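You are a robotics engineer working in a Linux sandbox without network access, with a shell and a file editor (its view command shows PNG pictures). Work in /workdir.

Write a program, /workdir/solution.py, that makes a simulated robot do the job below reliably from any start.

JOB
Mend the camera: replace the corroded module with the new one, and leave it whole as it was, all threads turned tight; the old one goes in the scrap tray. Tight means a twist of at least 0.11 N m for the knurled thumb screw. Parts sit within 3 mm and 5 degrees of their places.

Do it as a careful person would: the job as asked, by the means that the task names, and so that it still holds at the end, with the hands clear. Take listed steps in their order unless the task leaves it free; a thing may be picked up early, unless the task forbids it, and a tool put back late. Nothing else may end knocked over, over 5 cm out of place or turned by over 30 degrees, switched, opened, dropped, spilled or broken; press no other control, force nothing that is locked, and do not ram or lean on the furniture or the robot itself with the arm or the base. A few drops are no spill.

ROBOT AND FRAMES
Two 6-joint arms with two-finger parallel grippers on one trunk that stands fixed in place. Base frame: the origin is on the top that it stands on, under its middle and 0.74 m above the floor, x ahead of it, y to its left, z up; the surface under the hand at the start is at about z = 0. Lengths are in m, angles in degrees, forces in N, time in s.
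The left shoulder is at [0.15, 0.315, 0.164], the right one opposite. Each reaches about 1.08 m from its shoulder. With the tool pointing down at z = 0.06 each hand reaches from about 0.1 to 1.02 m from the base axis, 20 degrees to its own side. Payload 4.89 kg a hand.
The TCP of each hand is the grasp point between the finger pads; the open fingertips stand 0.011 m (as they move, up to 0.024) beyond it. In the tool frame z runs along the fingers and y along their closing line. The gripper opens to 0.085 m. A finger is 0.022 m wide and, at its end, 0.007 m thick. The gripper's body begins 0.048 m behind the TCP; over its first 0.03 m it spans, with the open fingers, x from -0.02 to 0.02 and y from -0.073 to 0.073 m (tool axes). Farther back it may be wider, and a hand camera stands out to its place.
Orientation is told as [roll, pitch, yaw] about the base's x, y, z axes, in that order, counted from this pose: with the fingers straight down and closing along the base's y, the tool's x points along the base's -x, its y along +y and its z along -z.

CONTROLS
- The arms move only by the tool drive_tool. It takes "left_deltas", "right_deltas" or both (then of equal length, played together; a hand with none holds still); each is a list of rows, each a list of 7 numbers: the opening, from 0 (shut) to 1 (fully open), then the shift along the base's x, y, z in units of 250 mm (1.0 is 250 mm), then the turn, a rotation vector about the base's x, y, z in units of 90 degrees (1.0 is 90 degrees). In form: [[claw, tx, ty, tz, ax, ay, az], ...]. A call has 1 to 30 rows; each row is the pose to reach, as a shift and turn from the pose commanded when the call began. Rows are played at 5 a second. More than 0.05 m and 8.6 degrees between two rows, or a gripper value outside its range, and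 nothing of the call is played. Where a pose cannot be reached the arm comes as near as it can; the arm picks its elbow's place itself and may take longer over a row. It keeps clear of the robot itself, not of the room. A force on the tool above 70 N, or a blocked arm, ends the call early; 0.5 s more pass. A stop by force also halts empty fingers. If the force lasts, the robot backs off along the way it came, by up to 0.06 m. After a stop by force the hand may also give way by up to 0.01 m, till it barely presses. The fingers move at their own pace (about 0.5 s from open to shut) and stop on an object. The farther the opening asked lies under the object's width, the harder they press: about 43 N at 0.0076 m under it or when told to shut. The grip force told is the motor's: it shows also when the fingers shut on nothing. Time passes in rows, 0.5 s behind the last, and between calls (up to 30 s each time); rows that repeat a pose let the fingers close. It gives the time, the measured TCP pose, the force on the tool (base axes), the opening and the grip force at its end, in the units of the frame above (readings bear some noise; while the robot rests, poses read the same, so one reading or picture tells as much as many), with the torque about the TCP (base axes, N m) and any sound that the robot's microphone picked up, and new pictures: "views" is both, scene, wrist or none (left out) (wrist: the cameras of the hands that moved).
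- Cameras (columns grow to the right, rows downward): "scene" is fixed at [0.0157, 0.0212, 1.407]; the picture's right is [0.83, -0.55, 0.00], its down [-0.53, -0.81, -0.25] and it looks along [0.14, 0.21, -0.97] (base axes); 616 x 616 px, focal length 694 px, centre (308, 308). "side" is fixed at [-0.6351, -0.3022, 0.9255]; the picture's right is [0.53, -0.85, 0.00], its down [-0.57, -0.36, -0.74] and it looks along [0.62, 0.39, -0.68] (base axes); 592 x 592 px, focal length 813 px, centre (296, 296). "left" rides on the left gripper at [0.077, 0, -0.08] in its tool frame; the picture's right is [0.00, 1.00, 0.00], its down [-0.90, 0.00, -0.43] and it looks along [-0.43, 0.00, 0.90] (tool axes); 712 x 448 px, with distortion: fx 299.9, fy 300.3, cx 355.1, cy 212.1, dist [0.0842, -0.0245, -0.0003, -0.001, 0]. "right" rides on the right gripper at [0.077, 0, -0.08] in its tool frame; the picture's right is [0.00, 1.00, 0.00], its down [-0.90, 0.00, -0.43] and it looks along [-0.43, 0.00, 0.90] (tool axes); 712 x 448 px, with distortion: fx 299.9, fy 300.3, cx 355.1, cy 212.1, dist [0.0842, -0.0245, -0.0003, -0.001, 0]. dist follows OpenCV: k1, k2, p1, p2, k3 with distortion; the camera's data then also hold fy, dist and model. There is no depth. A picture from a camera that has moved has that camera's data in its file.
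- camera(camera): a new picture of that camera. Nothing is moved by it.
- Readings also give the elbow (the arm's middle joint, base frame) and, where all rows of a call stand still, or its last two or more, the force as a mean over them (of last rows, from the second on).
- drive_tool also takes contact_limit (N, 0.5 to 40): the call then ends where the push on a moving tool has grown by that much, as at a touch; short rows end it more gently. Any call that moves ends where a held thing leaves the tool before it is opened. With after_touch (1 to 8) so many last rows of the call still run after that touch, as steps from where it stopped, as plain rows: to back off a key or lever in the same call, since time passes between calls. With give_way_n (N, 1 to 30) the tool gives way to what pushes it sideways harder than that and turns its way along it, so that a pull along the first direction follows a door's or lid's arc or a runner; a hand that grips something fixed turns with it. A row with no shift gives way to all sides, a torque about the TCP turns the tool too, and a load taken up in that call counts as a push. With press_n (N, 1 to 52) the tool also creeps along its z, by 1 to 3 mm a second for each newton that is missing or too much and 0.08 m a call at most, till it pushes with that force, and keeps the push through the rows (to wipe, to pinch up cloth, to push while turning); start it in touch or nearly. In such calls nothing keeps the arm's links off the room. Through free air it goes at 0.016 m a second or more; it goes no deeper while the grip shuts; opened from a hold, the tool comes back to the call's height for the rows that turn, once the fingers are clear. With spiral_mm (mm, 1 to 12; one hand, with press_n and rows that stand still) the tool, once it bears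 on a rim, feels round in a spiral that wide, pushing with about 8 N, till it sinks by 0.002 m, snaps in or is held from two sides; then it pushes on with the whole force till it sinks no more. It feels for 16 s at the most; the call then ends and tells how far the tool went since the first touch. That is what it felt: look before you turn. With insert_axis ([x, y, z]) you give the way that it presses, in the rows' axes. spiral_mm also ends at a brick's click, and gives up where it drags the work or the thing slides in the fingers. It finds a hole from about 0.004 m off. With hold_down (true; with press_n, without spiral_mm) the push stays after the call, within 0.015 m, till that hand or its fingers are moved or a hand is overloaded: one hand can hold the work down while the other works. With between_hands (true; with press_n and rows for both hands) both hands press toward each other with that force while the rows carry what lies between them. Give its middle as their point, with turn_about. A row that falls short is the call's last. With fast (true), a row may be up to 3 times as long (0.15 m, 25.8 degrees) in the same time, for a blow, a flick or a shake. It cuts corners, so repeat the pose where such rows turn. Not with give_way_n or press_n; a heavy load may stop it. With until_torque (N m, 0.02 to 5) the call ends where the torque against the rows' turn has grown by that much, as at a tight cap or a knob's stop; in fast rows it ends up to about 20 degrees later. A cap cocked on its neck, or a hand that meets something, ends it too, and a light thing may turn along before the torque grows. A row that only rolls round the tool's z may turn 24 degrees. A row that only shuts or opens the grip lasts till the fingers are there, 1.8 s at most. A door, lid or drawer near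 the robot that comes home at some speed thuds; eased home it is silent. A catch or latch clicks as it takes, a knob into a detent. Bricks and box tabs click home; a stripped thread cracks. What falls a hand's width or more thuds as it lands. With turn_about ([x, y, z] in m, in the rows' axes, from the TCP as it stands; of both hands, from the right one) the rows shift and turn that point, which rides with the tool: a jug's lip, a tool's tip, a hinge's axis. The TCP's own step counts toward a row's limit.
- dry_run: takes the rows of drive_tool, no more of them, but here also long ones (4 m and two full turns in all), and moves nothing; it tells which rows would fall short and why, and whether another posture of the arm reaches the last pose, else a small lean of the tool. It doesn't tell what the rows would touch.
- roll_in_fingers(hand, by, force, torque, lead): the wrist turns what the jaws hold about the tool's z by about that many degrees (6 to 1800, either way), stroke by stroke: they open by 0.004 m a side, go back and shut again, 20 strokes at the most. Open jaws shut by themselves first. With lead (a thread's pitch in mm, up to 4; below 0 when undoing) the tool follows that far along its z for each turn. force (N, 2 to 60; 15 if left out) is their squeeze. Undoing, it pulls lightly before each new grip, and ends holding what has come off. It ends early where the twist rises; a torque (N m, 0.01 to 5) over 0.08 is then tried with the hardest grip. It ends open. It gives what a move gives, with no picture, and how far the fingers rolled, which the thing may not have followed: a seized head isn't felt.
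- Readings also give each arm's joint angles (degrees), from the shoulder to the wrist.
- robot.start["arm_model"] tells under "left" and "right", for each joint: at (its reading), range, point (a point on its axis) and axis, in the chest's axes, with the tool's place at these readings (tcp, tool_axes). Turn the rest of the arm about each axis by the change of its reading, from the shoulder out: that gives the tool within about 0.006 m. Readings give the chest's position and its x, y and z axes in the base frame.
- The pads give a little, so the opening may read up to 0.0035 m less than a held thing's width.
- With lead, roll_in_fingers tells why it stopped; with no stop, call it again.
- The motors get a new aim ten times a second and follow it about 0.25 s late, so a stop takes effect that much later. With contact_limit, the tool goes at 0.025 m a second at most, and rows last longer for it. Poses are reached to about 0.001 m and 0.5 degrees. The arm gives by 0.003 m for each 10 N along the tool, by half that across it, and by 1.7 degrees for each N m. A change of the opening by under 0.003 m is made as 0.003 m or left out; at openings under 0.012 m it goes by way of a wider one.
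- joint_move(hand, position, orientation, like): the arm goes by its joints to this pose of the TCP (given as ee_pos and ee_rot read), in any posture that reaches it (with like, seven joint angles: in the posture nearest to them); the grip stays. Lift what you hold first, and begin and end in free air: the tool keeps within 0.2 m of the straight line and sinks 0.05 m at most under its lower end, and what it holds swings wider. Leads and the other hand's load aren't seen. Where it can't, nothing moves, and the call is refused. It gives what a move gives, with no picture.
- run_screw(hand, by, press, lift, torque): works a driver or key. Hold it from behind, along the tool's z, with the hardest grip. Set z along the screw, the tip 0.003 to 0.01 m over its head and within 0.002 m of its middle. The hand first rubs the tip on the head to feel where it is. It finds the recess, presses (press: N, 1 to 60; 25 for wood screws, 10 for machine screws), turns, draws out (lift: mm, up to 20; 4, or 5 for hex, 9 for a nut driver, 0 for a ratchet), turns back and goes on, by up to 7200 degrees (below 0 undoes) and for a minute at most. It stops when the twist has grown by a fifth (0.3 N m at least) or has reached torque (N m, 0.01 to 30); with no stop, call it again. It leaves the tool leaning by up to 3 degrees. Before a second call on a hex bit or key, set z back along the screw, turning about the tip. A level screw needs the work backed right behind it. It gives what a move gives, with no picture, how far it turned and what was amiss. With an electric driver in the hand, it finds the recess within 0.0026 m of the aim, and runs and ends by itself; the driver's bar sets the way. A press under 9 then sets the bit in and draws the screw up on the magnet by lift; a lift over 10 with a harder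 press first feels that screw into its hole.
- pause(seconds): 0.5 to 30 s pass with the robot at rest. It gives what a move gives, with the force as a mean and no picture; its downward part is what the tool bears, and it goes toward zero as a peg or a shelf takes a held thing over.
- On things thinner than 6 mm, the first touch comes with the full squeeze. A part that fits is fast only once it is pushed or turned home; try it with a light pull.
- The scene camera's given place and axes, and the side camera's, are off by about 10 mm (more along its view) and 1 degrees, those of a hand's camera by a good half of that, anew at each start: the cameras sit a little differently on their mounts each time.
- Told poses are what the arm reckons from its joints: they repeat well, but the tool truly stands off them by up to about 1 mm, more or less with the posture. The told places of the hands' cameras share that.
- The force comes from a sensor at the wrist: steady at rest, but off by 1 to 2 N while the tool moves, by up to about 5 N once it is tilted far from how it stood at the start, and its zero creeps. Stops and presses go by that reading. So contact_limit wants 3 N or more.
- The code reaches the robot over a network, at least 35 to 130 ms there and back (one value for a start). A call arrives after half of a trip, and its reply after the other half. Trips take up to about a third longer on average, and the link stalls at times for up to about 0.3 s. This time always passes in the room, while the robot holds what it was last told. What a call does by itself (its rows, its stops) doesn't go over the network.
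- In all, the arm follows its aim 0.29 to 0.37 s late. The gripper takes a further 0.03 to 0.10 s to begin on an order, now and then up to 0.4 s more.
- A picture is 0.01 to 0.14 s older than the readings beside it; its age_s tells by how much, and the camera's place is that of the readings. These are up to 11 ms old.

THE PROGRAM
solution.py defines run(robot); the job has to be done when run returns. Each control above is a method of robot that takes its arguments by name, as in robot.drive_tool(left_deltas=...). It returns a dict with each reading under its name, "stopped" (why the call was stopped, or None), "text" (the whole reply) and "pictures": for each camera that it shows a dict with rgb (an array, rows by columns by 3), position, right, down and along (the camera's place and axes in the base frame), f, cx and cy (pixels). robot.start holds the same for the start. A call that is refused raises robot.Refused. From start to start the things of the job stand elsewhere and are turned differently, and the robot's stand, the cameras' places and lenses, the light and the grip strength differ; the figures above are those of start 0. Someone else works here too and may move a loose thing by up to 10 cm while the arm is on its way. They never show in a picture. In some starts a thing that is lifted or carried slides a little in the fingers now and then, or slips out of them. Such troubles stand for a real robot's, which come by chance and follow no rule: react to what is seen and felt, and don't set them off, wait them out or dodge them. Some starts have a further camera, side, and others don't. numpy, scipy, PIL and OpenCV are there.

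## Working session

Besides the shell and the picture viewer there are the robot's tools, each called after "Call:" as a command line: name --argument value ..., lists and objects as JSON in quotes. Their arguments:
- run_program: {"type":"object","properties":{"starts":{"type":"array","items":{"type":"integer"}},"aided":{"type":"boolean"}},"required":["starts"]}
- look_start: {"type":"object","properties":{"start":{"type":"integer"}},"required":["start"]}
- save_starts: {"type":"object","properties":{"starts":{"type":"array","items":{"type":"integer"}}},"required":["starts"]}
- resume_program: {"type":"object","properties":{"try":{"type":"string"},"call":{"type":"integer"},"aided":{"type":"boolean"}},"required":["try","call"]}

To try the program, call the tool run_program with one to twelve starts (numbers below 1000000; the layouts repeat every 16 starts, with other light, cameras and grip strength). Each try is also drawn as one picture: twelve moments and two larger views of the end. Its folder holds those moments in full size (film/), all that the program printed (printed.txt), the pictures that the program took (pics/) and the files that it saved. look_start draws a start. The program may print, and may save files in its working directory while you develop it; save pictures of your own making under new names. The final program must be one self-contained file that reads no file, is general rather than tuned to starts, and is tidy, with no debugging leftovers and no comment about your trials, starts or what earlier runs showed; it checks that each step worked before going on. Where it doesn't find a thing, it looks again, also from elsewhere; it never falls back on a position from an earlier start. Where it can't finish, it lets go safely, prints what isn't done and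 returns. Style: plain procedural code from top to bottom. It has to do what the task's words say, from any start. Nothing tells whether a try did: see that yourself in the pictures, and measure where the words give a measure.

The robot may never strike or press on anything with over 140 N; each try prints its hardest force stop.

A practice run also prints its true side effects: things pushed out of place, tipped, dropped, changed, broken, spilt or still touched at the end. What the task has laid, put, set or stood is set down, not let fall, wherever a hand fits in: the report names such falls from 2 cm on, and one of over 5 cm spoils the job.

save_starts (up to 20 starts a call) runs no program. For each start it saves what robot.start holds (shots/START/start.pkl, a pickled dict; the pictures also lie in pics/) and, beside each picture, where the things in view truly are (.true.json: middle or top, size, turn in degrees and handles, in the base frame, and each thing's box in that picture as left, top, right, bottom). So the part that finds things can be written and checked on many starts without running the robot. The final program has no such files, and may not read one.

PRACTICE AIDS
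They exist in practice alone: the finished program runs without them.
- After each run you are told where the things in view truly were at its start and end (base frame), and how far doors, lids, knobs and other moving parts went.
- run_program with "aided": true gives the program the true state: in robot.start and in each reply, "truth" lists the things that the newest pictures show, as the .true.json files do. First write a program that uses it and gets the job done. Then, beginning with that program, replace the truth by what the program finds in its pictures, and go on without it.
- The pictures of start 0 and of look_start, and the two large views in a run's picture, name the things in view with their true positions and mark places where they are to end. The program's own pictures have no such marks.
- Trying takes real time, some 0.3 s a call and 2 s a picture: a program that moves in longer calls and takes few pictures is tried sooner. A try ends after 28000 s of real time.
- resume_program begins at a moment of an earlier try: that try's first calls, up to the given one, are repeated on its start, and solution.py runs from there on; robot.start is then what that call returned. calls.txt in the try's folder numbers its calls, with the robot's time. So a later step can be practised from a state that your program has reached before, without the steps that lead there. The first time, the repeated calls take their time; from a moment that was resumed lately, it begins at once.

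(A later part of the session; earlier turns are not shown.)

```bash
cd /workdir; sed -n 420,801p dev/p3.py
```

```text
    return S.reply[S.hand + '_torque'][2]


def tighten_screw(x):
    screw = reach_screw(x)
    while True:
        if not roll(screw, screw.span, LOOSE):
            raise Trouble('the hand is held up at a thumb screw')
        if not roll(screw, 0, FIRM, -0.0005, until_torque=0.07) and S.undone[x] < THREAD / 3:
            break
        if S.undone[x] < -900:
            S.undone[x] = THREAD
            raise Trouble('a thumb screw does not take its thread')
    for _ in range(4):
        roll(screw, min(screw.span, max(screw.at, 130)), LOOSE)
        idle = []
        for _ in range(3):
            set_fingers(LOOSE)
            idle.append(twist())
        readings = [0, 0]
        while screw.at > 5 and min(readings[-2:]) < TIGHT:
            roll(screw, screw.at - (5 if readings[-1] < TIGHT - 0.04 else 2), FIRM)
            readings.append(twist() - np.mean(idle))
        if min(readings[-2:]) >= TIGHT:
            print('Thumb screw tightened to %.2f N m.' % readings[-1])
            S.undone[x] = 0
            return leave_screw()
    raise Trouble('a thumb screw does not get tight')


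# ---------------------------------------------------------------- the parts

ROUND_GRIPS = {'cover': (0.058, 0.011), 'shroud': (0.050, 0.011), 'ring': (0.038, 0.002)}
CARRY, HOVER, GIVE = 0.082, 0.06, 0.0003


def grips(name):
    """Ways to hold a part: its lean from the part's axis, the tool in the part's frame, the width, a cost."""
    found = []

    def add(frame, lean, width, cost):
        for side in (0, 180):
            tool = backed(frame @ pose(yaw=side) @ FINGERS_DOWN, fingertips(width))
            found.append(SimpleNamespace(lean=lean, tool=tool, width=width, cost=cost))

    if name in ROUND_GRIPS:
        width, height = ROUND_GRIPS[name]
        for yaw in range(0, 180, 15):
            add(pose((0, 0, height), yaw), 0, width, 0)
        return found
    for yaw in range(0, 360, 90):
        for lean in (0, 7, 14, 35, 40, 45, 50, 55, 65, 75, 90, 105, 120, 135):
            across = np.interp(lean, (0, 15, 30, 45, 60, 90, 135), (0, -4, -4, -5, -7, -9, -5)) / 1000
            along = np.interp(lean, (0, 30, 45, 60, 90, 135), (-8, -4.5, -2.5, -1, -5, -6)) / 1000
            add(pose(yaw=yaw) @ pose((across, 0, along), pitch=lean), lean, 0.030, min(lean / 7, 1.5) if lean < 15 else 0.7 + abs(lean - 45) / 100)
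    for yaw in range(0, 360, 15):
        for lean in (30, 45, 60, 75, 90):
            sine = np.sin(np.radians(lean))
            add(pose(yaw=yaw) @ pose((-0.004 * sine, 0, 0.0045 + 0.011 * sine), pitch=lean), 180, 0.013, 1.4)
        add(pose(yaw=yaw) @ pose((-0.005, 0, 0), pitch=90) @ pose(yaw=90), 180, 0.042, 2.2)
    return found


def open_for(width):
    return width + (0.016 if width > 0.045 else 0.011)


def raised(name, T):
    """The part at T, lifted to where it is carried."""
    return nudged(T, max(CARRY - corners_of(name, T)[:, 2].min(), 0.01) * UP)


def usable(name, T):
    """The grips by which a part at T can be taken from above."""
    return [grip for grip in grips(name) if (T @ grip.tool)[2, 2] < -0.4
            and abs((T @ grip.tool)[2, 1]) < (0.25 if grip.width == 0.030 else 0.95)]


def way_options(name, start, goals, to_seat):
    """Options for taking a part from start to one of the goals (cost, pose)."""
    options = []
    for grip in usable(name, start):
        if to_seat and grip.lean > 15:
            continue
        wide, load = open_for(grip.width), carried(name, inv(grip.tool))
        taking = [(start @ grip.tool, wide, ()), (backed(start @ grip.tool, HOVER), wide, ()),
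                  (raised(name, start) @ grip.tool, grip.width, load)]
        for cost, goal in goals:
            leaving = [(goal @ grip.tool, grip.width + 0.008, ()), (raised(name, goal) @ grip.tool, grip.width, load),
                       (backed(goal @ grip.tool, HOVER), grip.width + 0.008, ())]
            if to_seat and name in RESTS:
                leaving.append((nudged(goal, -0.016 * UP) @ grip.tool, None, ()))
            options.append((cost + grip.cost, taking + leaving, (grip, goal)))
    return options


def seat_goals(name):
    turns = [0] if name == 'cover' else range(0, 360, SYMMETRY[name])
    return [(0.5 * (turn > 0) * (name in ROUND), seat(name) @ pose(yaw=turn)) for turn in turns]


def tray_goals(start):
    """The old module set on the tray's floor the way it stands or lies now."""
    middle = S.things['tray'][:3, 3] + 0.004 * UP
    return [(0, T) for T in resting('old module', start, middle, range(0, 360, 30))]


def resting(name, T, place, turns):
    """Poses of the part as it is at T, but level, standing on this place and turned by these angles."""
    axis = np.argmax(np.abs(T[2, :3]))
    tilt = np.cross(T[:3, axis] * np.sign(T[2, axis]), UP)
    level = nudged(T, -T[:3, 3], np.degrees(np.arcsin(norm(tilt))) * tilt / max(norm(tilt), 1e-9))
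    level[2, 3] -= corners_of(name, level)[:, 2].min()
    return [pose(place, turn) @ level for turn in turns]


def free_places(name, T, turns):
    """Goals (cost, pose) on bare table for a part that is now at T."""
    for_module = name in RESTS
    bare = cv2.distanceTransform((S.map > 0).reshape(MAP_SIDE, -1).astype(np.uint8), cv2.DIST_L2, 5) * MAP_CELL
    cells = np.arange(MAP_SIDE ** 2).reshape(MAP_SIDE, -1)[::4, ::4].ravel()
    points = map_points()[cells[bare.ravel()[cells] > 0.03]]
    room = surroundings(S.hand, (name, 'table', 'unseen'))
    shunned = [(apply(S.things['board'], (x, 0, 0)), 0.11) for x in (-0.12, 0.12)]
    shunned += [(S.things[key][:3, 3], reach) for key, reach in (('new module', 0.2), ('tray', 0.15))
                if key in S.things and key != name and not seated(key)]
    shunned += [(S.base[hand] * (1, 1, 0), 0.26) for hand in SIDES] + [(place, 0.1) for place in S.bad_places]
    costs = 8 * norm(points - T[:3, 3], axis=1)
    for centre, reach in shunned:
        costs += 40 * np.maximum(reach - norm(points - centre, axis=1), 0)
    goals = []
    for shape in resting(name, T, STILL, turns):
        outline = corners_of(name, shape)[::4] * (1, 1, 0)
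        all_points = (points[:, None] + outline).reshape(-1, 3)
        index = np.clip(np.round((all_points - S.map_centre)[:, :2] / MAP_CELL).astype(int) + MAP_SIDE // 2, 0, MAP_SIDE - 1)
        spare = bare[index[:, 0], index[:, 1]].reshape(len(points), -1).min(1)
        total = costs + (60 * np.maximum(0.06 - spare, 0) if for_module else 40 * np.maximum(0.03 - spare, 0))
        taken = []
        for k in np.argsort(total):
            balls = np.c_[points[k] + outline + 0.01 * UP, np.zeros(len(outline))]
            if spare[k] > 0.012 and all(norm(points[k] - place) > 0.05 for place in taken) \
                    and distances(room, np.vstack([balls, [*points[k], 0]])).min() > 0.018:
                taken.append(points[k])
                goals.append((total[k], nudged(shape, points[k])))
                if len(taken) == 6:
                    break
    return sorted(goals, key=lambda goal: goal[0])


def plan(name, where):
    """The hand, the grip and the goal for bringing a part to the 'seat', the 'tray' or the 'table'.

    A part goes into its seat with the fingers pointing down. Where it can't from the way it lies, the goal is a
    place where it stands upright, or failing that, one from which it can be stood up.
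    """
    start = S.things[name]
    skip = (name, 'old module', 'new module') if name == 'ring' else (name,)
    if where != 'seat':
        goals = tray_goals(start) if where == 'tray' else free_places(name, start, (0, 45, -45, 90, -90))
        hand, found = choose(way_options(name, start, goals, False), skip)
        if found:
            return (hand, *found, where)
    for fitter in S.hands * (where == 'seat'):
        goals, target = seat_goals(name), 'seat'
        for rest in (np.eye(4), start, None):
            to_seat = target == 'seat'
            hand, found = choose(way_options(name, start, goals, to_seat), skip, None if rest is None else [fitter])
            if found:
                return (hand, *found, target)
            if rest is not None:
                stages = free_places(name, nudged(rest, (start - rest)[:3, 3]), range(0, 360, 30))
                goals, target = list(islice((stage for stage in stages if choose(
                    way_options(name, stage[1], goals, to_seat), skip, [fitter], 1)[1]), 24)), 'table'
    raise Trouble('there is no room to move the %s' % name)


def pick(name, grip):
    """Take a part from the pose above it, and lift it."""
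    start = S.things[name]
    tool, plugged = start @ grip.tool, name in RESTS and seated(name)
    straight(backed(tool, 0.022))
    if not straight(tool, 0.003, contact_limit=6) and not close(measured(S.hand), tool, 0.003, 3):
        lose(name)
        raise Trouble('the fingers came down on something at the %s' % name)
    set_fingers(max(grip.width - 0.009, 0))
    if abs(opening() - grip.width) > 0.003:
        lose(name)
        raise Trouble('the fingers missed the %s' % name)
    in_tool = inv(measured(S.hand)) @ start
    in_tool[1, 3] = inv(grip.tool)[1, 3]
    if name in RESTS:
        in_tool[:3, :3] = grip.tool[:3, :3].T
    S.held = SimpleNamespace(name=name, width=opening(), in_tool=in_tool)
    lose(name)
    if not shift_by((0.026 if plugged else 0.014) * UP, 0.002, **({} if plugged else {'contact_limit': 15})) \
            or force()[2] < -12:
        straight(tool, 0.004)
        S.held, S.things[name] = None, start
        raise Trouble('the %s is stuck' % name)
    if not straight(raised(name, start) @ grip.tool):
        raise Trouble('the hand was held up while lifting the %s' % name)


def check_hold():
    """See whether the held part has slid in the fingers."""
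    held, tool = S.held, measured(S.hand)
    like, T = fitted(held.name, backdrop(photo()), tool @ held.in_tool, 0.003, FREE)
    return like, T


def height_over(goal):
    return (measured(S.hand) @ S.held.in_tool)[2, 3] - goal[2, 3]


def release():
    held, S.held = S.held, None
    S.things[held.name] = measured(S.hand) @ held.in_tool
    set_fingers(held.width + 0.008)
    straight(backed(S.aim[S.hand], HOVER))


def lower(goal, free_above):
    """Lower the held part toward the goal till it bears on something. Gives its height over the goal."""
    if shift_by((free_above - height_over(goal)) * UP, 0.005, contact_limit=6):
        shift_by(-(free_above + 0.006) * UP, 0.002, contact_limit=4)
    for _ in range(3):
        height = height_over(goal)
        if height > 0.002:
            shift_by(-(height + 0.003) * UP, 0.002, contact_limit=9)
        if height - height_over(goal) < 0.001:
            break
    return height_over(goal)


def set_down(goal):
    """Lower the held part onto the table or into the tray, and let go."""
    name = S.held.name
    if lower(goal, 0.016) > 0.012:
        S.bad_places.append(goal[:3, 3])
        raise Trouble('something is in the way under the %s' % name)
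    release()
    S.things[name] = nudged(goal, (S.things[name] - goal)[:3, 3] * (1, 1, 0))


def feel_round():
    play([(S.width[S.hand], STILL, STILL)] * 3, press_n=8, spiral_mm=4, insert_axis=[0, 0, -1])


def plug_in(goal, idle):
    """Push the held module home and try it with a light pull. True if it is fast."""
    for push in (28, 40):
        if shift_by(-0.025 * UP, 0.0015, contact_limit=push) or height_over(goal) > 0.002:
            shift_by(-(push + 12 + idle - force()[2]) * GIVE * UP, 0.0015)
        for _ in range(6):
            pull = idle - force()[2]
            if height_over(goal) > 0.0025 and pull > -3:
                break
            if pull > 2.5:
                return True
            shift_by((min(pull + 15, 4) - pull) * GIVE * UP)
    return False


def put_in_seat(goal):
    """Lower the held part into its seat, feeling for the way in if it catches, and let go."""
    name = S.held.name
    mouth, idle = 0.0055 if name in RESTS else 0.002, force()[2]
    if lower(goal, 0.022 if name == 'ring' else 0.013) > mouth:
        feel_round()
    if height_over(goal) > mouth + 0.001 or (name in RESTS and not plug_in(goal, idle)):
        raise Trouble('the %s does not go into its seat' % name)
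    release()


def recover():
    """After a mishap: lay down what the hand holds, and lift the hand clear."""
    if S.held:
        name = S.held.name
        shift_by((raised(name, S.things['board']) - measured(S.hand) @ S.held.in_tool)[2, 3] * UP)
        T = measured(S.hand) @ S.held.in_tool
        load = carried(name, S.held.in_tool)
        rest = S.last_seen[name]
        options = [(cost, [(goal @ inv(S.held.in_tool), S.held.width + 0.008, ()),
                           (raised(name, goal) @ inv(S.held.in_tool), S.held.width, load)], goal)
                   for cost, goal in free_places(name, nudged(rest, T[:3, 3] - rest[:3, 3]), range(0, 360, 30))]
        goal = choose(options, hands=[S.hand])[1]
        if goal is None:
            raise Trouble('there is no place to lay down the %s' % name)
        go(raised(name, goal) @ inv(S.held.in_tool))
        set_down(goal)
    else:
        set_fingers(min(max(opening() + 0.008, S.width[S.hand]), OPEN))
        shift_by(max(0.125 - S.aim[S.hand][2, 3], 0) * UP)


def bring(name, where):
    """Bring a part to its 'seat', into the 'tray' or onto the 'table'."""
    for _ in range(6):
        if where == 'tray':
            look_again('tray')
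        if not seated(name):
            look_again(name)
        hand, grip, goal, target = plan(name, where)
        if hand not in S.mount:
            take_over(hand)
            continue
        take_over(hand)
        start = S.things[name]
        go(backed(start @ grip.tool, HOVER), open_for(grip.width))
        if not seated(name):
            if not sight(name, photo()):
                lose(name)
            if name not in S.things or not close(start, S.things[name], 0.008, 10):
                continue
        pick(name, grip)
        go(raised(name, goal) @ inv(S.held.in_tool))
        check_hold()
        if target == 'seat':
            put_in_seat(goal)
        else:
            set_down(goal)
        if name in ROUND_GRIPS:
            S.yaws[name] = yaw_of(goal)
        back = backdrop(photo(), (name,))
        back.known = ~back.hidden
        fitted(name, back, goal if target == 'seat' else S.things[name], 0.002)
        if target == 'seat':
            S.things[name] = goal
        if target == where:
            return
    raise Trouble('the %s could not be taken' % name)


# ---------------------------------------------------------------- the job

def begin(robot):
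    S.robot, S.reply, S.random = robot, robot.start, np.random.default_rng(0)
    chest = np.array(S.reply['chest axes']).T
    S.base = {hand: S.reply['chest position'] + chest @ S.reply['arm_model'][hand]['point'][0] for hand in SIDES}
    S.aim = {hand: measured(hand) for hand in SIDES}
    S.width = {hand: OPEN for hand in SIDES}
    S.things, S.last_seen, S.yaws, S.mount, S.parked = {'stand': np.eye(4)}, {}, {}, {}, {}
    S.hand, S.held, S.bad_places, S.caution, S.boards, S.felt = 'left', None, [], 0, {}, {}
    S.undone = {x: 0 for x in SCREWS}
    S.first_views = [view_of(picture, camera) for camera, picture in S.reply['pictures'].items()]


def attempt(action, *arguments):
    """Do a step, with a few more tries after a mishap."""
    S.caution = 0
    for tries_left in (3, 2, 1, 0):
        try:
            return action(*arguments)
        except Trouble as trouble:
            print('Mishap:', trouble)
            recover()
            if not tries_left:
                raise


def job():
    steps = [('find the camera', find_bench)]
    steps += [('find the %s' % name, look_again, name) for name in ('new module', 'tray')]
    steps += [('undo a thumb screw', undo_screw, x) for x in SCREWS]
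    steps += [('take off the %s' % name, bring, name, 'table') for name in ('cover', 'shroud', 'ring')]
    steps += [('scrap the old module', bring, 'old module', 'tray')]
    steps += [('fit the %s' % name, bring, name, 'seat') for name in ('new module', 'ring', 'shroud', 'cover')]
    steps += [('tighten a thumb screw', tighten_screw, x) for x in SCREWS[::-1]]
    return steps


def run(robot):
    begin(robot)
    steps = job()
    while steps:
        try:
            attempt(*steps[0][1:])
        except (Trouble, robot.Refused) as trouble:
            print('Stopped: %s. Not done: %s.' % (trouble, '; '.join(step[0] for step in steps)))
            return
        print('Done:', steps.pop(0)[0])
    print('The camera is mended.')
```

```bash
cd /workdir; cat dev/p1.py
```

```text
"""Mend the dome camera: open it, scrap the corroded module, plug in the new one, close it up.

Poses are 4 x 4 matrices in the base frame, lengths are in m (in mm where things are described),
angles in degrees. Every thing is described by a few solids, which serve both to find it in
pictures and to keep the arms off it.
"""
from itertools import islice
from types import SimpleNamespace

import cv2
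import numpy as np
from numpy.linalg import inv, norm
from scipy.optimize import least_squares
from scipy.spatial.transform import Rotation

S = SimpleNamespace()
UP = np.array([0.0, 0.0, 1.0])


class Trouble(Exception):
    """A step did not work."""


# ---------------------------------------------------------------- poses

def pose(xyz=(0, 0, 0), yaw=0, pitch=0, roll=0):
    T = np.eye(4)
    T[:3, :3] = Rotation.from_euler('xyz', (roll, pitch, yaw), degrees=True).as_matrix()
    T[:3, 3] = xyz
    return T


def apply(T, points):
    return np.asarray(points) @ T[:3, :3].T + T[:3, 3]


def nudged(T, shift=(0, 0, 0), turn=(0, 0, 0)):
    """T, shifted and turned (a rotation vector) about its own origin, in the base's axes."""
    T = T.copy()
    T[:3, :3] = Rotation.from_rotvec(turn, degrees=True).as_matrix() @ T[:3, :3]
    T[:3, 3] += shift
    return T


def difference(A, B):
    """The shift and the turn that lead from A to B."""
    return B[:3, 3] - A[:3, 3], Rotation.from_matrix(B[:3, :3] @ A[:3, :3].T).as_rotvec(degrees=True)


def close(A, B, distance, angle):
    shift, turn = difference(A, B)
    return norm(shift) < distance and norm(turn) < angle


def yaw_of(T):
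    return np.degrees(np.arctan2(T[1, 0], T[0, 0]))


def wrapped(angle, period=360):
    return (angle + period / 2) % period - period / 2


def backed(tool, distance):
    return tool @ pose((0, 0, -distance))


FINGERS_DOWN = pose(pitch=180)


# ---------------------------------------------------------------- the things

def solid(colour, length, width, low, high, x=0, y=0, corner=0, edge=None, frame=np.eye(4)):
    """An upright box with rounded corners. edge: its 'rim' or its 'outline' shows crisply."""
    half, corner = np.array([length, width, high - low]) / 2000, corner / 1000
    place = frame @ pose(np.array([x, y, (low + high) / 2]) / 1000)
    arc = np.radians(np.linspace(0, 90, 11 if corner else 1))
    quarter = half[:2] - corner + corner * np.c_[np.cos(arc), np.sin(arc)]
    rim = np.unique(np.vstack([quarter * (i, j) for i in (1, -1) for j in (1, -1)]).round(7), axis=0)
    points = apply(place, np.vstack([np.c_[rim, np.full(len(rim), z)] for z in (half[2], -half[2])]))
    edge = {None: None, 'rim': points[:len(rim)], 'outline': points}[edge]
    return SimpleNamespace(colour=colour, half=half, corner=corner, place=place, points=points, edge=edge)


def disc(colour, diameter, low, high, **more):
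    return solid(colour, diameter, diameter, low, high, corner=diameter / 2, **more)


def tapered(colour, *profile):
    """A round solid with these (diameter, height) from the bottom up."""
    whole = disc(colour, profile[0][0], profile[0][1], profile[-1][1])
    whole.points = whole.edge = np.vstack([disc(colour, size, z, z, edge='rim').edge for size, z in profile])
    return whole


def placed(solids, T):
    return [SimpleNamespace(**{**vars(s), 'place': T @ s.place, 'points': apply(T, s.points),
                               'edge': None if s.edge is None else apply(T, s.edge)}) for s in solids]


def module(colour):
    return [solid('any', 17.5, 7.5, -21, -15), solid('green', 30, 30, -15, -13, edge='outline'),
            solid(colour, 30, 30, -13, 2.5, edge='outline'), disc('dark', 13, 2.5, 21, edge='outline')]


SCREWS = (-0.062, 0.062)
MODELS = {
    'table': [solid('table', 1460, 880, -40, 0, y=135)],
    'wall': [solid(None, 4000, 200, -700, 2000, y=690)],
    'board': [solid('wood', 200, 130, 0, 12, edge='rim'),
              solid('white', 156, 90, 12, 34, corner=40, edge='rim'), disc(None, 54, 33, 34.5),
              disc(None, 7, 34, 41, x=-40, y=27), disc(None, 7, 34, 41, x=40, y=-27),
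              solid('any', 17, 14, 12, 30, y=51), solid(None, 16, 42, 0, 24, x=3, y=80, corner=7),
              solid(None, 64, 12, 0, 7, frame=pose((0.036, 0.106, 0), 18))],
    'fittings': [solid('wood', 100, 34, 0, 18, x=-210, y=-33), solid('any', 146, 24, 0, 5, x=-210, y=-33),
                 solid('dark', 50, 40, 0, 12, x=190, y=-33), solid('any', 96, 24, 0, 5, x=190, y=-33)],
    'cover': [solid('white', 156, 90, 0, 8, corner=40, edge='rim'), disc(None, 58, 8, 35), disc(None, 55, 35, 46),
              disc(None, 42, 46, 55), disc(None, 17, 8, 28, x=-62), disc(None, 17, 8, 28, x=62),
              disc(None, 6.6, 8, 8.1, x=-40, y=27, edge='rim'), disc(None, 6.6, 8, 8.1, x=40, y=-27, edge='rim')],
    'shroud': [tapered('dark', (50, 0), (50, 22), (45.5, 36)), disc('dark', 40.5, 36, 36.1, edge='rim')],
    'ring': [disc('green', 38, 0, 9.6, edge='outline'), disc(None, 33, 9.6, 9.7), disc(None, 14.8, 9.7, 9.8, edge='rim')],
    'old module': module('rust'),
    'new module': module('metal'),
    'tray': [solid('red', 130, 100, 0, 4, corner=6)]
            + [solid('red', 3, 100, 0, 25, x=x) for x in (-63.5, 63.5)]
            + [solid('red', 130, 3, 0, 25, y=y) for y in (-48.5, 48.5)],
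    'leaflet': [solid('any', 420, 2, 0, 297, frame=pose((0, -0.0965, 0), roll=-26.8)),
                solid('any', 420, 2, 0, 272, frame=pose((0, 0.0965, 0), roll=12.6))],
    'unseen': [solid(None, 1200, 460, 0, 265, y=360)],
    'stand': [disc(None, 100, 0, 45), solid(None, 190, 56, 45, 102, x=-35),
              disc(None, 38, 0, 900, frame=pose((-0.006, 0, 0.1), pitch=-12.4)),
              disc(None, 152, 0, 100, x=60, y=420), disc(None, 152, 0, 100, x=60, y=-420)],
}
BERTH = {'table': 0.0005, 'wall': 0.03, 'leaflet': 0.015, 'unseen': 0.01, 'stand': 0.008}
SEATS = {'cover': 0.034, 'shroud': 0.028, 'ring': 0.048, 'old module': 0.045, 'new module': 0.045}


def corners_of(name, T):
    return apply(T, np.vstack([s.points for s in MODELS[name]]))


def seat(name):
    return S.things['board'] @ pose((0, 0, SEATS[name]))


def seated(name):
    return name in SEATS and name in S.things and close(S.things[name], seat(name), 0.003, 181)


# ---------------------------------------------------------------- the arms

SIDES = {'left': 1, 'right': -1}
UPPER_ARM, FOREARM, OFFSET, WRIST = 0.425, 0.392, 0.134, (0.127, 0.1, 0.242)
JOINT_RANGE = np.array([(-166, 166), (-91, 108), (8, 161), (-62, 269), (-166, 166), (-172, 172)])
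OWN_BERTHS = (0.028, 0.022, 0.033)
OPEN = 0.085


def other(hand):
    return 'right' if hand == 'left' else 'left'


def measured(hand):
    roll, pitch, yaw = S.reply[hand + '_ee_rot']
    return pose(S.reply[hand + '_ee_pos'], yaw, pitch, roll) @ FINGERS_DOWN


def forward(hand, joints):
    """The tool's pose, and the links as (start, end, radius), from the foot out."""
    q1, q2, q4, q5, q6, q7 = np.radians(joints)
    s = SIDES[hand]
    out, aside = np.array([np.cos(q1), -s * np.sin(q1), 0]), np.array([-np.sin(q1), -s * np.cos(q1), 0])
    base = S.base[hand]
    elbow = base + UPPER_ARM * (np.sin(q2) * out + np.cos(q2) * UP)
    first = elbow + FOREARM * (np.sin(q2 + q4) * out + np.cos(q2 + q4) * UP) + (OFFSET - WRIST[0]) * aside
    second = first + WRIST[0] * aside
    axis = np.cos(q2 + q4 - q5) * out - np.sin(q2 + q4 - q5) * UP
    third = second + WRIST[1] * axis
    z = np.cos(q6) * aside + s * np.sin(q6) * np.cross(axis, aside)
    x = -np.cos(q7) * axis - s * np.sin(q7) * np.cross(axis, z)
    T = np.eye(4)
    T[:3] = np.c_[x, np.cross(z, x), z, third + WRIST[2] * z]
    return T, [(base - 0.1 * UP, base, 0.062), (base, base + 0.15 * aside, 0.062),
               (base + 0.138 * aside, elbow + 0.138 * aside, 0.054), (elbow + 0.15 * aside, elbow, 0.062),
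               (elbow, first, 0.042), (first - 0.015 * aside, second, 0.045),
               (second - 0.015 * axis, third, 0.045), (third - 0.015 * z, third + 0.11 * z, 0.041)]


def inverse(hand, T):
    """The joint angles for this pose of the tool, in the arm's present posture, or None."""
    mirror = np.array([1, SIDES[hand], 1])
    x, z = T[:3, 0] * mirror, T[:3, 2] * mirror
    wrist = (T[:3, 3] - S.base[hand]) * mirror - WRIST[2] * z
    if norm(wrist[:2]) < OFFSET + 0.02:
        return None
    heading = np.arctan2(wrist[1], wrist[0]) + np.arcsin(OFFSET / norm(wrist[:2]))
    out, aside = np.array([np.cos(heading), np.sin(heading), 0]), np.array([np.sin(heading), -np.cos(heading), 0])
    square = np.cross(aside, z)
    if norm(square) < 0.25:
        return None
    axis = np.sign(S.reply[hand + '_joint angles'][5]) * square / norm(square)
    u, v = (wrist - WRIST[1] * axis) @ out, wrist[2] - WRIST[1] * axis[2]
    bend = (u * u + v * v - UPPER_ARM ** 2 - FOREARM ** 2) / (2 * UPPER_ARM * FOREARM)
    if abs(bend) > 1:
        return None
    q4 = np.arccos(bend)
    q2 = np.arctan2(u, v) - np.arctan2(FOREARM * np.sin(q4), UPPER_ARM + FOREARM * bend)
    joints = np.degrees([-heading, q2, q4, q2 + q4 + np.arctan2(axis[2], axis @ out),
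                         np.arctan2(square @ axis, aside @ z), np.arctan2(-x @ np.cross(axis, z), -x @ axis)])
    joints[0], joints[3] = wrapped(joints[0]), wrapped(joints[3] - 105) + 105
    return joints if ((joints > JOINT_RANGE[:, 0]) & (joints < JOINT_RANGE[:, 1])).all() else None


def joints_now(hand):
    joints = inverse(hand, measured(hand))
    return np.delete(S.reply[hand + '_joint angles'], 2) if joints is None else joints


def fingertips(width):
    """How far the fingertips stand beyond the TCP at this opening."""
    return np.sqrt(0.057 ** 2 - (width / 2 - 0.0055) ** 2) - 0.0324


def hand_balls(width):
    """The gripper with its camera as balls (x, y, z, radius) in the tool's frame."""
    tip, half = fingertips(width), width / 2
    finger = [(x, half + 0.0035 + 0.0005 * k, tip - 0.0035 - 0.006 * k, 0.0035 + 0.0005 * k)
              for x in (-0.0075, 0, 0.0075) for k in range(6)]
    finger += [(x, half + 0.013 + (0.045 - 0.7 * half) * k, tip - 0.046 - (0.024 + tip) * k, 0.013)
               for x in (-0.008, 0.008) for k in (0, 0.33, 0.66, 1)]
    body = [(0, y, z, 0.022) for y in (-0.025, 0, 0.025) for z in (-0.068, -0.088)]
    body += [(0, 0, -0.115, 0.039), (-0.038, 0, -0.088, 0.022), (-0.038, 0, -0.106, 0.022),
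             (0.083, 0, -0.094, 0.02), (0.055, 0, -0.108, 0.01)]
    return np.vstack([finger, np.array(finger) * (1, -1, 1, 1), body])


def balls_along(start, end, radius):
    count = int(norm(np.subtract(end, start)) / max(0.6 * radius, 0.012)) + 2
    return np.c_[np.linspace(start, end, count), np.full(count, radius)]


def arm_balls(hand, joints, width, load=()):
    """Balls for each link and, last, for the gripper with its load."""
    T, links = forward(hand, joints)
    gripper = np.vstack([hand_balls(width), *load])
    return [balls_along(*link) for link in links] + [np.c_[apply(T, gripper[:, :3]), gripper[:, 3]]]


def carried(name, in_tool):
    points = np.vstack([apply(in_tool, s.points[::1 + len(s.points) // 20]) for s in MODELS[name]])
    return [np.c_[points, np.full(len(points), 0.001)]]


# ---------------------------------------------------------------- keeping clear

def surroundings(hand, skip=()):
    """What this hand has to keep off. An arm that is still at work counts as parked."""
    names = [name for name in S.things if name not in skip]
    solids = [s for name in names for s in MODELS[name]]
    idle = other(hand)
    joints = joints_now(idle) if hand == S.hand else S.parked[idle]
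    return SimpleNamespace(
        frames=np.array([inv(S.things[name] @ s.place)[:3] for name in names for s in MODELS[name]]),
        cores=np.array([s.half - (s.corner, s.corner, 0) for s in solids])[:, :, None],
        corners=np.array([s.corner for s in solids])[:, None],
        starts=np.cumsum([0] + [len(MODELS[name]) for name in names[:-1]]),
        berths=np.array([BERTH.get(name, 0) for name in names]),
        arm=np.vstack(arm_balls(idle, joints, OPEN)))


def distances(room, balls):
    """The distance of each ball from each thing, less the berth that the thing is given."""
    over = np.abs(room.frames[:, :, :3] @ balls[:, :3].T + room.frames[:, :, 3:]) - room.cores
    flat = np.hypot(*np.maximum(over[:, :2], 0).swapaxes(0, 1)) + np.minimum(over[:, :2].max(1), 0) - room.corners
    gap = np.hypot(np.maximum(flat, 0), np.maximum(over[:, 2], 0)) + np.minimum(np.maximum(flat, over[:, 2]), 0)
    return np.minimum.reduceat(gap - balls[:, 3], room.starts) - room.berths[:, None]


def apart(first, second):
    squares = (first[:, :3] ** 2).sum(1)[:, None] + (second[:, :3] ** 2).sum(1) - 2 * first[:, :3] @ second[:, :3].T
    return (np.sqrt(np.abs(squares)) - first[:, 3:] - second[:, 3]).min()


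def gaps(room, hand, joints, width, load=()):
    """The room left to each thing, to the other arm and to the arm itself."""
    links = arm_balls(hand, joints, width, load)
    moving, outer = np.vstack(links[2:]), np.vstack(links[5:])
    own = min(apart(outer, links[k]) - berth for k, berth in enumerate(OWN_BERTHS))
    return np.r_[distances(room, moving).min(1), apart(moving, room.arm) - 0.035 - S.caution, own - S.caution,
                 apart(links[8], links[4]) - 0.013]


def crowding(room, hand, T, width, load=()):
    """0 where the arm has plenty of room in this pose, more where it has little, inf where it has none.

    With no opening given, the pose is only aimed at, to push, and only the robot itself can be in its way.
    """
    joints = inverse(hand, T)
    if joints is None:
        return np.inf
    left = gaps(room, hand, joints, width, load) if width else gaps(room, hand, joints, OPEN / 2)[-3:]
    return np.exp(-left / 0.012).sum() if left.min() > 0 else np.inf


def choose(options, skip=(), hands=None, most=60):
    """The first hand that can do any of the options (cost, checks, result), and its best result.

    The checks are (pose, opening, load) for each pose that the hand has to take.
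    """
    options = sorted(options, key=lambda option: option[0])
    for hand in hands or S.hands:
        room, now, known, found = surroundings(hand, skip), joints_now(hand), {}, []
        for cost, checks, result in options:
            for T, width, load in checks:
                key = (T.tobytes(), width, len(load))
                if key not in known:
                    known[key] = crowding(room, hand, T, width, load)
                cost += known[key]
                if cost == np.inf:
                    break
            else:
                way = np.array([now] + [inverse(hand, check[0]) for check in checks])
                found.append((cost + np.abs(np.diff(way, axis=0)).max(1).sum() / 400, result))
                if len(found) == most:
                    break
        if found:
            return hand, min(found, key=lambda entry: entry[0])[1]
    return None, None


def between(hand, start, end):
    """Joint angles on the straight way from start to end, about 1 cm and 3 degrees apart."""
    reach = norm(forward(hand, start)[0][:3, 3] - forward(hand, end)[0][:3, 3])
    return np.linspace(start, end, int(max(reach / 0.01, np.abs(end - start).max() / 3)) + 2)


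def route(hand, start, end, width, load):
    """Stops in joint space, with a clear straight way from each to the next."""
    room = surroundings(hand)
    ends = [forward(hand, joints)[0] for joints in (start, end)]
    need = np.minimum.reduce([gaps(room, hand, joints, width, load) for joints in (start, end)])
    need = np.minimum(need - 0.002, 0.008)
    for attempt in range(600):
        stops, spread = [start], min(0.03 + 0.004 * attempt, 0.3)
        for T in ends * (attempt > 0):
            outward = (T[:3, 3] - S.base[hand]) * (1, 1, 0)
            shift = UP * S.random.uniform(0, 1) + outward / norm(outward) * S.random.uniform(-0.2 - spread * 2, 0.7)
            shift = UP if attempt < 6 else shift + S.random.normal(0, 0.2, 3) * (1, 1, 0)
            stops.append(inverse(hand, nudged(T, shift * (0.02 * attempt if attempt < 6 else spread))))
        stops.append(end)
        if all(stop is not None for stop in stops):
            way = np.vstack([between(hand, a, b) for a, b in zip(stops, stops[1:])])
            if all((gaps(room, hand, joints, width, load) > need).all() for joints in S.random.permutation(way)):
                return stops
    raise Trouble('there is no clear way for the %s arm' % hand)
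```

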